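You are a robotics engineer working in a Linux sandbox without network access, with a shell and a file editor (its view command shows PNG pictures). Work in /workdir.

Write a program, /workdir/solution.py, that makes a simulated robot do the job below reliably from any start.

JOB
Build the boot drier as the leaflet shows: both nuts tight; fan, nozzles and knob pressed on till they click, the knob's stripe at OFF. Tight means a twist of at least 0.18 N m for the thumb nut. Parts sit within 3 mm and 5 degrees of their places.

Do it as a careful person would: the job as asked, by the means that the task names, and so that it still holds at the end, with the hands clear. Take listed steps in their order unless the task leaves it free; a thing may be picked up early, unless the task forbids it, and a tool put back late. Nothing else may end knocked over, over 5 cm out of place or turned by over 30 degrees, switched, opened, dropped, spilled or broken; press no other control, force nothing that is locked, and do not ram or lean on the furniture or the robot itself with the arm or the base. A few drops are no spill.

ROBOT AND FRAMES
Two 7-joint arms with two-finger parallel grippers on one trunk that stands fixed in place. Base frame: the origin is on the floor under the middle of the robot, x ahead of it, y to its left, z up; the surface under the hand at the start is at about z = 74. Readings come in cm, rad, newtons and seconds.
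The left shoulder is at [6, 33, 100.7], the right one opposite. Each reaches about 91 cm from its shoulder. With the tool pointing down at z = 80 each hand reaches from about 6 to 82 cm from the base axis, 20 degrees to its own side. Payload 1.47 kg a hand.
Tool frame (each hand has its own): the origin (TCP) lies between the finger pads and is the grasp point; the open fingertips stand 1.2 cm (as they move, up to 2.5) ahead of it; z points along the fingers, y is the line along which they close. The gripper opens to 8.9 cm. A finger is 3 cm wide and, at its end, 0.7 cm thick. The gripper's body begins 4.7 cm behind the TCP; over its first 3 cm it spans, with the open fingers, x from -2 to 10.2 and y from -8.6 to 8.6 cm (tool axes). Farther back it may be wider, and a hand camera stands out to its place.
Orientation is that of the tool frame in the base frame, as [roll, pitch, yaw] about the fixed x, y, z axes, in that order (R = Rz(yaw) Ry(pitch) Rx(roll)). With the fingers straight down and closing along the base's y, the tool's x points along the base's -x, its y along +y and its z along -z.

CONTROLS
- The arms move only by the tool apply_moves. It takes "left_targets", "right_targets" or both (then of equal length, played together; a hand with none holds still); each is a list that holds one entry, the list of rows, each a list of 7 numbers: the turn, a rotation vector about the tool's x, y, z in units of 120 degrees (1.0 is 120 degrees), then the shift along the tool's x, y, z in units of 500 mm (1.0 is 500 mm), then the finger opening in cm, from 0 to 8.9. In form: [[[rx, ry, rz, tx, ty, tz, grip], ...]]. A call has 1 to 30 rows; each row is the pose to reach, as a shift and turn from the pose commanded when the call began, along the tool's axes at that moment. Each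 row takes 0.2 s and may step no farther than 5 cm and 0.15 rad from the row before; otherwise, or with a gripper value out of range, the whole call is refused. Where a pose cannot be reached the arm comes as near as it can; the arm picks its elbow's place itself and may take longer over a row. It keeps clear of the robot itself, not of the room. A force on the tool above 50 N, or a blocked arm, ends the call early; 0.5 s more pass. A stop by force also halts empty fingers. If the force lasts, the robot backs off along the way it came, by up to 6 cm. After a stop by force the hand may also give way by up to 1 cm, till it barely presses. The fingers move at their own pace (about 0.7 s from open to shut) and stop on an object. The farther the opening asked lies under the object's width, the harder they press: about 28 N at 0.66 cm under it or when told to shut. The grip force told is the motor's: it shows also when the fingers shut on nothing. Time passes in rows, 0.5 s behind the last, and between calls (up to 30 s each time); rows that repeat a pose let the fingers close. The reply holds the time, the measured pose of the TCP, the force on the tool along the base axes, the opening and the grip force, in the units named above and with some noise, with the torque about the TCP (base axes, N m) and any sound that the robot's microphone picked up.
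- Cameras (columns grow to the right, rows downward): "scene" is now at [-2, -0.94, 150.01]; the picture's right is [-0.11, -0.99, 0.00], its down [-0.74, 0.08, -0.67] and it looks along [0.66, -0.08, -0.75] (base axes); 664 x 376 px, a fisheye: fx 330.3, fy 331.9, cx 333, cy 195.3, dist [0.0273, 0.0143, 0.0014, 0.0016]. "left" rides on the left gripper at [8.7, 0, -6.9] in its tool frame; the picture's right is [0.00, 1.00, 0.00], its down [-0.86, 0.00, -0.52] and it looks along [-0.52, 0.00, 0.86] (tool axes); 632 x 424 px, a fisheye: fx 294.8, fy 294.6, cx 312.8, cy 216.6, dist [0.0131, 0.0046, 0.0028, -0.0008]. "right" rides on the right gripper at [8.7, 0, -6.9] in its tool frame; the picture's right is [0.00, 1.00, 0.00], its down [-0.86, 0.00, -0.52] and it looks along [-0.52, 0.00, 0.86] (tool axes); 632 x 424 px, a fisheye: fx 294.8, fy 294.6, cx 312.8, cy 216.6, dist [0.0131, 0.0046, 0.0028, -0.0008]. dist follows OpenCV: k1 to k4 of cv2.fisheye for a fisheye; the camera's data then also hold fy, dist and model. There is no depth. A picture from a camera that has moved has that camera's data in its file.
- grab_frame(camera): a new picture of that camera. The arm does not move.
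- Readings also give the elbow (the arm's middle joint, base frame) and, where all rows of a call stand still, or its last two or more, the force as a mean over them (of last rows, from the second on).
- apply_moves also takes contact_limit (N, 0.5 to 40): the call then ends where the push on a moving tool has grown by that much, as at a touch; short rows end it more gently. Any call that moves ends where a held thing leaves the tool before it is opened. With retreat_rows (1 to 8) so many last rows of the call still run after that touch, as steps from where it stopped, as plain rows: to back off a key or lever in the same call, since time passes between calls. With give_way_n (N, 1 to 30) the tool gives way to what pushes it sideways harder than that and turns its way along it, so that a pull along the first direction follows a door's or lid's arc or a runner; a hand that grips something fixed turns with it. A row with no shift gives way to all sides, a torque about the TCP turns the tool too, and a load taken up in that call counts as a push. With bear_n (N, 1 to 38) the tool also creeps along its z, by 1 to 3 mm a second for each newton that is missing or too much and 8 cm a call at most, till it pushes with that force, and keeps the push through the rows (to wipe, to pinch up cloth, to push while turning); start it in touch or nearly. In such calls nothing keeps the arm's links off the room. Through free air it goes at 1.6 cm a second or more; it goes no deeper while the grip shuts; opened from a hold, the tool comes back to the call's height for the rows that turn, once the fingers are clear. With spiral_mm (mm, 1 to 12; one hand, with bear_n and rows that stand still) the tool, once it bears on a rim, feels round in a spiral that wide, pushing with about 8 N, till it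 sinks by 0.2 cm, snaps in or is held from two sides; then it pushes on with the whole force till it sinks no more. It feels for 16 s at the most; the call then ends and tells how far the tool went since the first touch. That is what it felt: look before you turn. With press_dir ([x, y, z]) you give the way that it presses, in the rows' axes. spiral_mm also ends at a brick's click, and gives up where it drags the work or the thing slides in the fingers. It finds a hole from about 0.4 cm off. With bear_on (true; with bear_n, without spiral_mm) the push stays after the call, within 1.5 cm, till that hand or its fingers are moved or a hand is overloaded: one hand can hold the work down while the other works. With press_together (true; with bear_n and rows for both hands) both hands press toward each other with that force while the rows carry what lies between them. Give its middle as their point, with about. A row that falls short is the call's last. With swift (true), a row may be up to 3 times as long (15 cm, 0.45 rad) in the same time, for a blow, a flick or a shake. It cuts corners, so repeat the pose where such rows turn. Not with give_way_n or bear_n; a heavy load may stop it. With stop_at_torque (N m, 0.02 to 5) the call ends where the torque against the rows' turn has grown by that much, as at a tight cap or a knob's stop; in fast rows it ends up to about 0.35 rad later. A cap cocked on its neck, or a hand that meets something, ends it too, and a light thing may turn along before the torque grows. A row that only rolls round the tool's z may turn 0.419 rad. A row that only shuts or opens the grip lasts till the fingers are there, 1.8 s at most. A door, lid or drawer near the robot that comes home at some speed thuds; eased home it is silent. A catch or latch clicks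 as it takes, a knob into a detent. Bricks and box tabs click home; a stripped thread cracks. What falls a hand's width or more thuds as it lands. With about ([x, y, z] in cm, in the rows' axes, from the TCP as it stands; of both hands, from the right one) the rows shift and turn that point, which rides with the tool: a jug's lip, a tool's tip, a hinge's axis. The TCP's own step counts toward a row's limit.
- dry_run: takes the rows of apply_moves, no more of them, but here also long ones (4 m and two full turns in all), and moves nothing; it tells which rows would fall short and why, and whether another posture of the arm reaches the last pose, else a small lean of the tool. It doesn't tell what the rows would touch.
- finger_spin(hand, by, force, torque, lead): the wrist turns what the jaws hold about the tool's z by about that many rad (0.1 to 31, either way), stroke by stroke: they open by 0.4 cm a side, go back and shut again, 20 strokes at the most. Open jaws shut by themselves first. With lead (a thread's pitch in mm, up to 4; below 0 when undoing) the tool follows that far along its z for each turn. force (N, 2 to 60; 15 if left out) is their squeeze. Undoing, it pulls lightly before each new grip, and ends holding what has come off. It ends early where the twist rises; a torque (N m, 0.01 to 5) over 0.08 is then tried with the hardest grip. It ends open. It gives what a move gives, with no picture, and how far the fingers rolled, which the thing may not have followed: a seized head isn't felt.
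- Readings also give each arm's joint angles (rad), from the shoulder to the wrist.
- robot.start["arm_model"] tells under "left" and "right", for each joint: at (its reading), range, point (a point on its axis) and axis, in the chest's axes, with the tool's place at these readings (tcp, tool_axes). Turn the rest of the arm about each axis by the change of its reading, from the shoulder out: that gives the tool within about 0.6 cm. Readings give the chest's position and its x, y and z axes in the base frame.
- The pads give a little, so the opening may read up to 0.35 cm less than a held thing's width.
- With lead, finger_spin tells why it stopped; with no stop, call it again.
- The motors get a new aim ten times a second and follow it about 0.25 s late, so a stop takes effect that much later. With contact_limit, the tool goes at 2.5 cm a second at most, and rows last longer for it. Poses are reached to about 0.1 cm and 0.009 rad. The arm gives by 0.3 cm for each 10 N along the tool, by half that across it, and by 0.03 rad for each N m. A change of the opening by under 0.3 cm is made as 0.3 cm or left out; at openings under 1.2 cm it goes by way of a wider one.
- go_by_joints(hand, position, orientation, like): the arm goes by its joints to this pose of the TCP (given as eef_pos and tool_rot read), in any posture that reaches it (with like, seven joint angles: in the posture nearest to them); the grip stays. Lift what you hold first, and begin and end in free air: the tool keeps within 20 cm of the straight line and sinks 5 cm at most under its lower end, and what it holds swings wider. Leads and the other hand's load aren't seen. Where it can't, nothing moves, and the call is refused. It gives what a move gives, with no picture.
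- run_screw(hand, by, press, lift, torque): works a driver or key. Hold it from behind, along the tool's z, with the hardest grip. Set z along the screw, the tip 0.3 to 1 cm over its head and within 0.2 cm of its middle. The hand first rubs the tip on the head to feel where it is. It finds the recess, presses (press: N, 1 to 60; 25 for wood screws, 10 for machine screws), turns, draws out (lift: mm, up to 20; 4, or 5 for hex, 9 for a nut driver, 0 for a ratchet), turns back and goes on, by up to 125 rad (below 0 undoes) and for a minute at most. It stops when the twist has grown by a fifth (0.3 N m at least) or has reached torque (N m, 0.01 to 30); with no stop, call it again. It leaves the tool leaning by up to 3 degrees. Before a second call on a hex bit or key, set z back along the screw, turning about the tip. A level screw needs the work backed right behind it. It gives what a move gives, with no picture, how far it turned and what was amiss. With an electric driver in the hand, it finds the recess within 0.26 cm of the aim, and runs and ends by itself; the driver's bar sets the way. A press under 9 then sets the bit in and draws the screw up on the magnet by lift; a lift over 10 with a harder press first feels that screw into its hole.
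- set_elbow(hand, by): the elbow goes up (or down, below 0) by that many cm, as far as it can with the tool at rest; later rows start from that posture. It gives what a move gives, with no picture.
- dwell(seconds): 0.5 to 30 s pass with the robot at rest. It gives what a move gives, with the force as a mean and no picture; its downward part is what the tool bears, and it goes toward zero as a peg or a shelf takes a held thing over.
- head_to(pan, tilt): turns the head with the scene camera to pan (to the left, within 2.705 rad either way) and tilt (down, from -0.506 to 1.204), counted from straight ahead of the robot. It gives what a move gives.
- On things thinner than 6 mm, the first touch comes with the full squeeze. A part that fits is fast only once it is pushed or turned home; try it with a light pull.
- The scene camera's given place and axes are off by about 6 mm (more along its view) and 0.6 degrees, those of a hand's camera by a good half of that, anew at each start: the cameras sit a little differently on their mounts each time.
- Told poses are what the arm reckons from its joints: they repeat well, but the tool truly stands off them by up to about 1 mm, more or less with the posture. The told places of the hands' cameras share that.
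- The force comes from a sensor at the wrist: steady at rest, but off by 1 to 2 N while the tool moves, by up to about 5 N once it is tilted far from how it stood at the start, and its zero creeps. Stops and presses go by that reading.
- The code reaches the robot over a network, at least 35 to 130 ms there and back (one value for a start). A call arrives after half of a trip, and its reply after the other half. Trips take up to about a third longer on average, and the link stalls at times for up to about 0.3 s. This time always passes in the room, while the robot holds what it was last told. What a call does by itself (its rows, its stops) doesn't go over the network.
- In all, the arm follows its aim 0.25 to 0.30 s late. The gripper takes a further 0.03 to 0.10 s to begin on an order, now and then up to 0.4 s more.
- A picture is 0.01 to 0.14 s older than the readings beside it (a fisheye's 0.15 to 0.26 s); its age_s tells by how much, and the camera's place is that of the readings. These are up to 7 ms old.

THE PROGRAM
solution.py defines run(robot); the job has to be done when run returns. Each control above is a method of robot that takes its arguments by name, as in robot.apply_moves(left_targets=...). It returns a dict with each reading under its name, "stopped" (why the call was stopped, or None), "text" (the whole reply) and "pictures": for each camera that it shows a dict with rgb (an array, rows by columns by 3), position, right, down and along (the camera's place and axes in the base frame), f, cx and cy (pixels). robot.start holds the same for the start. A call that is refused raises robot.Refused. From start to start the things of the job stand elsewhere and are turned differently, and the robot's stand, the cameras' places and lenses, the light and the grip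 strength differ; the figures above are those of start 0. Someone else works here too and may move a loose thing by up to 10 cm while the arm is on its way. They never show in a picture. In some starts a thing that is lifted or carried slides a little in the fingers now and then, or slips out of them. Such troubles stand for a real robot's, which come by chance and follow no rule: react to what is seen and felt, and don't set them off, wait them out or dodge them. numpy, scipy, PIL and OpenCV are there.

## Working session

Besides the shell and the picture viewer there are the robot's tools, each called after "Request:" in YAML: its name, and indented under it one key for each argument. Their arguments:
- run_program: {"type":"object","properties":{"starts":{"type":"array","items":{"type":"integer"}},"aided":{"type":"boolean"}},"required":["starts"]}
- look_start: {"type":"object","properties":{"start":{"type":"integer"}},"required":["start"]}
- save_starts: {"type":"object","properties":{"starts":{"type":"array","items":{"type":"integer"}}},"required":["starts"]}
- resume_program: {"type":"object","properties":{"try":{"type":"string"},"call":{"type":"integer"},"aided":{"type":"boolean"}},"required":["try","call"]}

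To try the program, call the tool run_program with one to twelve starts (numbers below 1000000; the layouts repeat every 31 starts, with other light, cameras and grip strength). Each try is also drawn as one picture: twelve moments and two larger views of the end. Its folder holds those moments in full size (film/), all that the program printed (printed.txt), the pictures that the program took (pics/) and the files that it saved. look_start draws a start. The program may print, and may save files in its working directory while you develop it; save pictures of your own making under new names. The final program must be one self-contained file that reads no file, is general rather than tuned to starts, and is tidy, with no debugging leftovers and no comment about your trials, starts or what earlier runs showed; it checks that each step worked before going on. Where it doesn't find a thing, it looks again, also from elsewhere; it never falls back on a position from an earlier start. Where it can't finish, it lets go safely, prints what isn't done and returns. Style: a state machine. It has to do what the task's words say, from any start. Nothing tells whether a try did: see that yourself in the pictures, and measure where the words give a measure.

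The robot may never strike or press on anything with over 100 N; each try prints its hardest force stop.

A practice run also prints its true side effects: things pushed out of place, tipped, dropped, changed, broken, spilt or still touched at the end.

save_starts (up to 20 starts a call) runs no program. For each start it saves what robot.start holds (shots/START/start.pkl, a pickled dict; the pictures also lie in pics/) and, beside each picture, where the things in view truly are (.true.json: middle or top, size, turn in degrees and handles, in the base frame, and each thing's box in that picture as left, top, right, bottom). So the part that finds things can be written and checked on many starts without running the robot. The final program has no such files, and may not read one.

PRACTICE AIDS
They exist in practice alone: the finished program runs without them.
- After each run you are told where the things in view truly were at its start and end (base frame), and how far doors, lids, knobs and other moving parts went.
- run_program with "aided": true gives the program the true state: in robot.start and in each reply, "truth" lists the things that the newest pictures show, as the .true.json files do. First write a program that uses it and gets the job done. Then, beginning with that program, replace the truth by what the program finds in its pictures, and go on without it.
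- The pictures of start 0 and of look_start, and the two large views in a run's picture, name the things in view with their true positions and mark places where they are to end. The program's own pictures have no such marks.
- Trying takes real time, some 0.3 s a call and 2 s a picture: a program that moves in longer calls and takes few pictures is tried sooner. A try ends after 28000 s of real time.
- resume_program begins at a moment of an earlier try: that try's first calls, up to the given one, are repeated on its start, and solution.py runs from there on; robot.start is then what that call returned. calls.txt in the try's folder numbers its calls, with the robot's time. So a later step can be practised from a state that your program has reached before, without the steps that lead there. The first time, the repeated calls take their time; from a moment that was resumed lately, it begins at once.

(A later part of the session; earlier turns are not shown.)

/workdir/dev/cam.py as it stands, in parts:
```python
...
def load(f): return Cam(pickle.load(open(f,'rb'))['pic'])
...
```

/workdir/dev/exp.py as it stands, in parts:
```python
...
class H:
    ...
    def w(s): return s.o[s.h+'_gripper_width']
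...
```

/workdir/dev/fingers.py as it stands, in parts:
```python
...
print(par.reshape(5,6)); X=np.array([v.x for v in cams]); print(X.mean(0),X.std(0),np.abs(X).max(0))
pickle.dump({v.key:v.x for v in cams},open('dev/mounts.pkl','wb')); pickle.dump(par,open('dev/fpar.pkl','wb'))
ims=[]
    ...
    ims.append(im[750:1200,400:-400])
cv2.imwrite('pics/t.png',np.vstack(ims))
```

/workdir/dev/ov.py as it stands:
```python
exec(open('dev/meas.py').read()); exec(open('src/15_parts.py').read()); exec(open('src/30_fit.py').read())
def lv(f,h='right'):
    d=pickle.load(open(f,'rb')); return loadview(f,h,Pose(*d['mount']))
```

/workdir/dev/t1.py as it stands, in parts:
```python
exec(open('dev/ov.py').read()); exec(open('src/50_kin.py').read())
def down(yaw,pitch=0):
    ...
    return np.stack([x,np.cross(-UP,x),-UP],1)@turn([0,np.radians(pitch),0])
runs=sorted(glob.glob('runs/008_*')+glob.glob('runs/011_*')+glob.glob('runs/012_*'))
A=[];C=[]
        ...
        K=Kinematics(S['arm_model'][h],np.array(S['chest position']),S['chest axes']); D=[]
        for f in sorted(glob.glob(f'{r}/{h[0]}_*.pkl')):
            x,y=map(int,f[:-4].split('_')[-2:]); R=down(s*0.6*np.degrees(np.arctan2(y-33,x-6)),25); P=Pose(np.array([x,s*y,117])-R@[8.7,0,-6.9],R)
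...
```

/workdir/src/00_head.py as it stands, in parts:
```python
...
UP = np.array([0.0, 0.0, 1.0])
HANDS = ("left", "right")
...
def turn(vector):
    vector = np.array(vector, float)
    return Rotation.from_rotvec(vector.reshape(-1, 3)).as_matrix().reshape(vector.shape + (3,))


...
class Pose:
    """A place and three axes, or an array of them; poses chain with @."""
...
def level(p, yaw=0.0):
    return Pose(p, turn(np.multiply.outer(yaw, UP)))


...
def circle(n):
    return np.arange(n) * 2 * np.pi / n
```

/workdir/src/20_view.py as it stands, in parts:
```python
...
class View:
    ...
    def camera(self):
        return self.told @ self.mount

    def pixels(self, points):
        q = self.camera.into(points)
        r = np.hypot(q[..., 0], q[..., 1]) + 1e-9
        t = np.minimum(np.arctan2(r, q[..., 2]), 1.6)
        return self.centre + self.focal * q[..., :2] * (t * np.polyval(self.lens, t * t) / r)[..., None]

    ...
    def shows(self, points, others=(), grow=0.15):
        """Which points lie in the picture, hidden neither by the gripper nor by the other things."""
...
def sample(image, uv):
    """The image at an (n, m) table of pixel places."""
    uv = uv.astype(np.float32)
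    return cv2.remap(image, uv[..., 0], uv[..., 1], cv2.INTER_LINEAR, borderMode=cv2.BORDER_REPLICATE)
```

```bash
cd /workdir; cat > dev/col.py <<'EOF'
exec(open('dev/ov.py').read())
runs=sorted(glob.glob('runs/008_*')+glob.glob('runs/011_*')+glob.glob('runs/012_*'))
MX=pickle.load(open('dev/mounts.pkl','rb')); rng=np.random.default_rng(0)
out={}; W=[]
def disc(c,r,n=12): 
    a=rng.uniform(0,7,n); return c+np.c_[np.cos(a),np.sin(a),0*a]*r*np.sqrt(rng.uniform(0,1,(n,1)))
for r in runs:
    n=int(r.split('start')[1]); T=pickle.load(open(f'shots/{n%31}/all.pkl','rb')); G=lambda w:[t for t in T if w in t['name']]
    cx,cy,_=np.mean([t['centre'] for t in G('long')],0); S=[]
    for t in T:
        c=np.array(t['centre']); P=level(c,np.radians(t['yaw'])); nm=t['name']
        if 'nozzle' in nm: S.append(('orange',disc(c,1.1)))
        if t['tilt']>3: continue
        if 'nut' in nm: S.append(('brass',c+[0,0,.75]+.7*np.c_[np.cos(circle(12)),np.sin(circle(12)),np.zeros(12)]))
        if 'knob' in nm: S.append(('knob',disc(P.out([.6,0,1]),.3)))
        if 'fan' in nm: S.append(('fan',disc(c-[0,0,1],3)))
        if 'long' in nm: S.append(('teal',c+np.outer(np.linspace(-3,3,8),UP)))
        if 'short' in nm: S.append(('white',c+np.outer(np.linspace(-1,1.5,8),UP)))
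        if 'cover' in nm: S.append(('cover',disc(c-UP,6)))
        if 'filter' in nm: S.append(('green',P.out(np.c_[np.zeros(8),np.linspace(-6,6,8),np.zeros(8)+2.1])))
        if 'base' in nm: S.append(('panel',P.out(np.c_[np.linspace(-10,10,12),np.zeros(12)-9.3,np.zeros(12)]))); S.append(('base',P.out(np.c_[np.linspace(-8,8,12),np.zeros(12)+5.5,np.zeros(12)-1])))
    S.append(('wood',disc([cx+20,cy+5,74],10,30))); S.append(('tray',disc([cx-25,cy-13,74.9],2,6))); S.append(('tray',disc([cx+2,cy-12,74.9],2,6)))
    for h in HANDS:
        x=MX[n,h]; ww=[]
        for f in sorted(glob.glob(f'{r}/{h[0]}_*.pkl')):
            v=lv(f,h); v.mount=Pose(x[:3],turn(x[3:]))
            g=np.stack(np.meshgrid(np.arange(45,95,1.5),np.arange(-50,30,1.5),[74.]),-1).reshape(-1,3); g=g[v.shows(g)]
            c=sample(v.smooth,v.pixels(g)[None])[0]+2; ok=(c[:,0]>1.15*c[:,1])&(c[:,1]>1.1*c[:,2]); wood=np.median(c[ok],0); ww.append(wood)
            for k,P in S:
                P=P[v.shows(P)]
                if len(P) and np.linalg.norm((P[0]-v.camera.p)[:2])<28: out.setdefault(k,[]).append(np.c_[sample(v.smooth,v.pixels(P)[None])[0]+2,np.tile(wood,(len(P),1))])
        ww=np.array(ww); W.append(np.r_[np.log(ww[:,1]).mean(),np.log(ww[:,0]/ww[:,1]).mean(),np.log(ww[:,2]/ww[:,1]).mean(),np.log(ww[:,1]).std(),np.log(ww[:,0]/ww[:,1]).std(),np.log(ww[:,2]/ww[:,1]).std()])
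W=np.array(W); print('wood logG, logR/G, logB/G, within-camera stds\n',W.mean(0),'\n',W.std(0),'\n',W.min(0),'\n',W.max(0))
out={k:np.concatenate(a) for k,a in out.items()}; pickle.dump(out,open('dev/col.pkl','wb'))
im=np.zeros((700,1400,3),np.uint8)
cols=dict(orange=(0,128,255),fan=(0,60,200),brass=(0,255,255),knob=(255,0,255),cover=(160,0,160),teal=(255,255,0),panel=(200,140,0),white=(255,255,255),base=(170,170,170),green=(0,255,0),wood=(80,130,170),tray=(60,60,255))
ref=np.exp([W[:,1].mean(),0,W[:,2].mean()])
for k,a in out.items():
    c=np.log(a[:,:3]/a[:,3:]*ref); u,w,l=c[:,0]-c[:,1],c[:,2]-c[:,1],c[:,1]
    print('%-7s'%k,len(a),*[np.percentile(z,[5,50,95]).round(2) for z in(u,w,l)])
    for i in rng.permutation(len(a))[:700]:
        cv2.circle(im,(int(350+u[i]*250),int(120-w[i]*200)),1,cols[k],-1); cv2.circle(im,(int(1050+(u[i]-w[i])*120-100),int(250-l[i]*200)),1,cols[k],-1)
for i,k in enumerate(cols): cv2.putText(im,k,(5,400+20*i),0,.5,cols[k])
cv2.imwrite('pics/t.png',im)
EOF
time python3 dev/col.py
```

```text
wood logG, logR/G, logB/G, within-camera stds
 [ 4.535  0.306 -0.422  0.088  0.011  0.017] 
 [0.095 0.036 0.035 0.028 0.005 0.005] 
 [ 4.301  0.244 -0.493  0.029  0.002  0.006] 
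 [ 4.86   0.399 -0.344  0.171  0.02   0.03 ]
green   1407 [-0.64 -0.57 -0.34] [-0.59 -0.52 -0.32] [-0.06  0.31  0.5 ]
cover   1270 [-0.07 -0.02  0.02] [-0.07 -0.01  0.04] [-1.48 -0.67 -0.39]
fan     1418 [0.47 0.73 0.95] [-2.08 -1.12 -0.3 ] [-0.93 -0.3   0.2 ]
orange  5836 [0.51 0.67 0.78] [-1.5  -1.07 -0.5 ] [-0.47  0.08  0.43]
panel   1574 [-0.8  -0.69 -0.28] [-0.06 -0.    0.04] [-0.1   0.21  0.46]
base    1823 [0.   0.03 0.06] [-0.12 -0.07 -0.02] [0.43 0.74 0.95]
teal    1851 [-0.73 -0.51 -0.03] [-0.18 -0.07 -0.  ] [-0.85 -0.45 -0.07]
white   1580 [-0.    0.05  0.13] [-0.2  -0.12 -0.03] [-0.91  0.22  0.66]
knob    1056 [-0.05 -0.01  0.04] [-0.07 -0.01  0.05] [-0.83 -0.45 -0.09]
tray    989 [0.21 0.25 0.3 ] [-0.44 -0.32 -0.22] [-0.51 -0.16  0.1 ]
brass   1985 [0.16 0.27 0.31] [-1.43 -1.2  -0.78] [-0.41 -0.18  0.74]
wood    1394 [0.26 0.3  0.34] [-0.49 -0.43 -0.38] [-0.14  0.09  0.28]
real	0m5.626s
user	0m5.640s
sys	0m0.168s
```

View /workdir/pics/t.png

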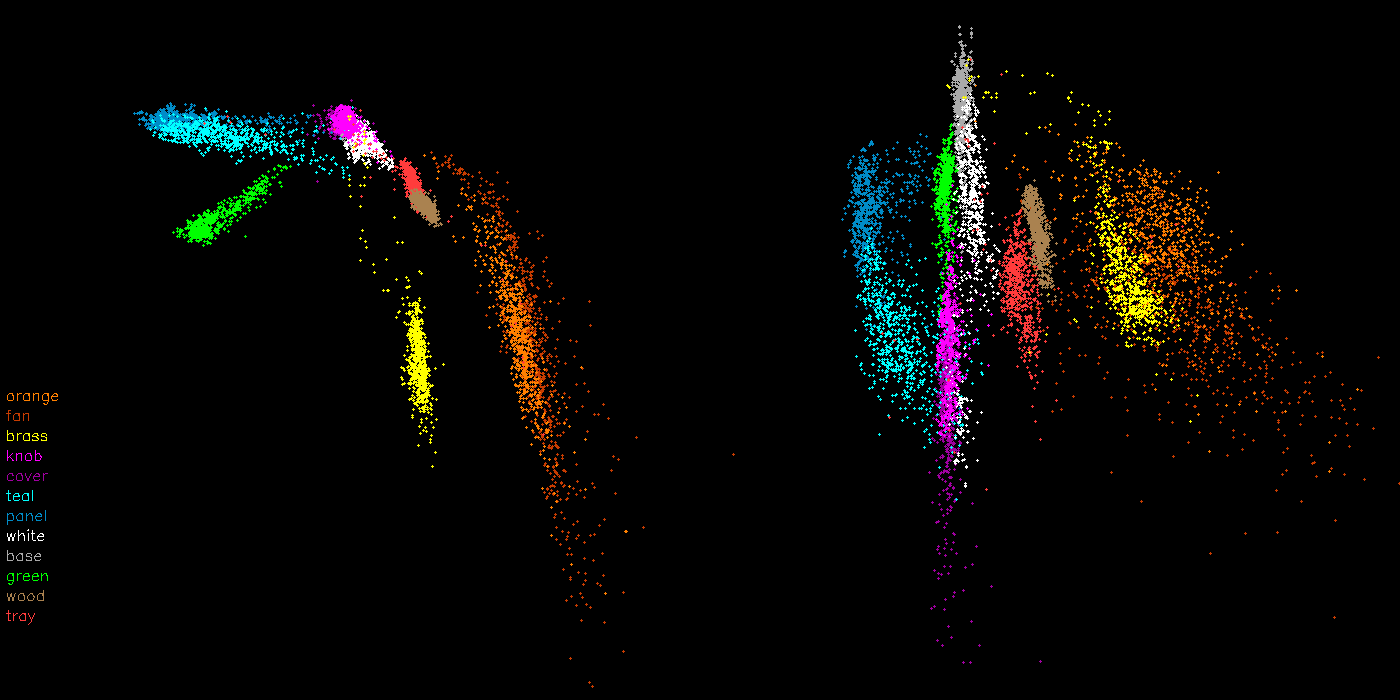

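```bash
cd /workdir; cat > dev/t1.py <<'EOF'
exec(open('dev/ov.py').read())
MX=pickle.load(open('dev/mounts.pkl','rb'))
def L(n,name):
    h={'l':'left','r':'right'}[name[0]]; v=lv(glob.glob(f'runs/0[01]*_start{n}/{name}.pkl')[0],h); x=MX[n,h]; v.mount=Pose(x[:3],turn(x[3:])); return v
def ortho(v,c,z,ppc=13,hx=18,hy=17):
    y,x=np.meshgrid(np.arange(hy,-hy,-1/ppc),np.arange(hx,-hx,-1/ppc))
    im=sample(v.rgb,v.pixels(np.stack([x+c[0],y+c[1],0*x+z],-1)))[...,::-1]; im=np.clip(255*(im/160.)**.9,0,255).astype(np.uint8)
    for k in range(-16,17,2):
        cv2.putText(im,'-%d'%abs(k),(0,int((hx-k)*ppc)+4),0,.33,(255,255,0),1); cv2.putText(im,'|%d'%abs(k),(int((hy-k)*ppc)-1,10),0,.3,(255,255,0),1)
    return im
# right board centre = (cx-11.5, cy-4); left = (cx-11.5, cy+53)
a=[ortho(L(33,'r_45_3'),(52.5,-16),74.9),ortho(L(33,'r_45_3'),(52.5,-16),76.6),ortho(L(33,'r_68_3'),(52.5,-16),76.6),ortho(L(33,'r_70_24'),(52.5,-16),76.6)]
b=[ortho(L(56,'l_45_24'),(52.5,21),74.9),ortho(L(56,'l_68_3'),(52.5,21),75.7),ortho(L(43,'l_45_46'),(47.5,36),75.7),ortho(L(43,'l_68_46'),(47.5,36),75.7)]
cv2.imwrite('pics/t.png',np.vstack([np.hstack(a),np.hstack(b)]))
EOF
python3 dev/t1.py; python3 -c "
import pickle
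for f in ['runs/010_start11/v%03d.pkl'%i for i in (4,8,12,20)]:
    print([t for t in pickle.load(open(f,'rb'))['truth'] if 'board' in t['name']])"
```

```text
[{'name': 'tube board', 'centre': [52.5, -26.0, 75.3], 'size': [24.0, 32.0, 2.7], 'yaw': -90.0, 'tilt': 0, 'foot_top_z': [74.0, 76.7]}, {'name': 'cover board', 'centre': [52.5, 31.0, 74.9], 'size': [26.0, 32.0, 1.9], 'yaw': -90.0, 'tilt': 0, 'foot_top_z': [74.0, 75.9]}]
[{'name': 'tube board', 'centre': [52.5, -26.0, 75.3], 'size': [24.0, 32.0, 2.7], 'yaw': -90.0, 'tilt': 0, 'foot_top_z': [74.0, 76.7]}, {'name': 'cover board', 'centre': [52.5, 31.0, 74.9], 'size': [26.0, 32.0, 1.9], 'yaw': -90.0, 'tilt': 0, 'foot_top_z': [74.0, 75.9]}]
[{'name': 'tube board', 'centre': [52.5, -26.0, 75.3], 'size': [24.0, 32.0, 2.7], 'yaw': -90.0, 'tilt': 0, 'foot_top_z': [74.0, 76.7]}, {'name': 'cover board', 'centre': [52.5, 31.0, 74.9], 'size': [26.0, 32.0, 1.9], 'yaw': -90.0, 'tilt': 0, 'foot_top_z': [74.0, 75.9]}]
[{'name': 'tube board', 'centre': [52.5, -26.0, 75.3], 'size': [24.0, 32.0, 2.7], 'yaw': -90.0, 'tilt': 0, 'foot_top_z': [74.0, 76.7]}, {'name': 'cover board', 'centre': [52.5, 31.0, 74.9], 'size': [26.0, 32.0, 1.9], 'yaw': -90.0, 'tilt': 0, 'foot_top_z': [74.0, 75.9]}]
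```

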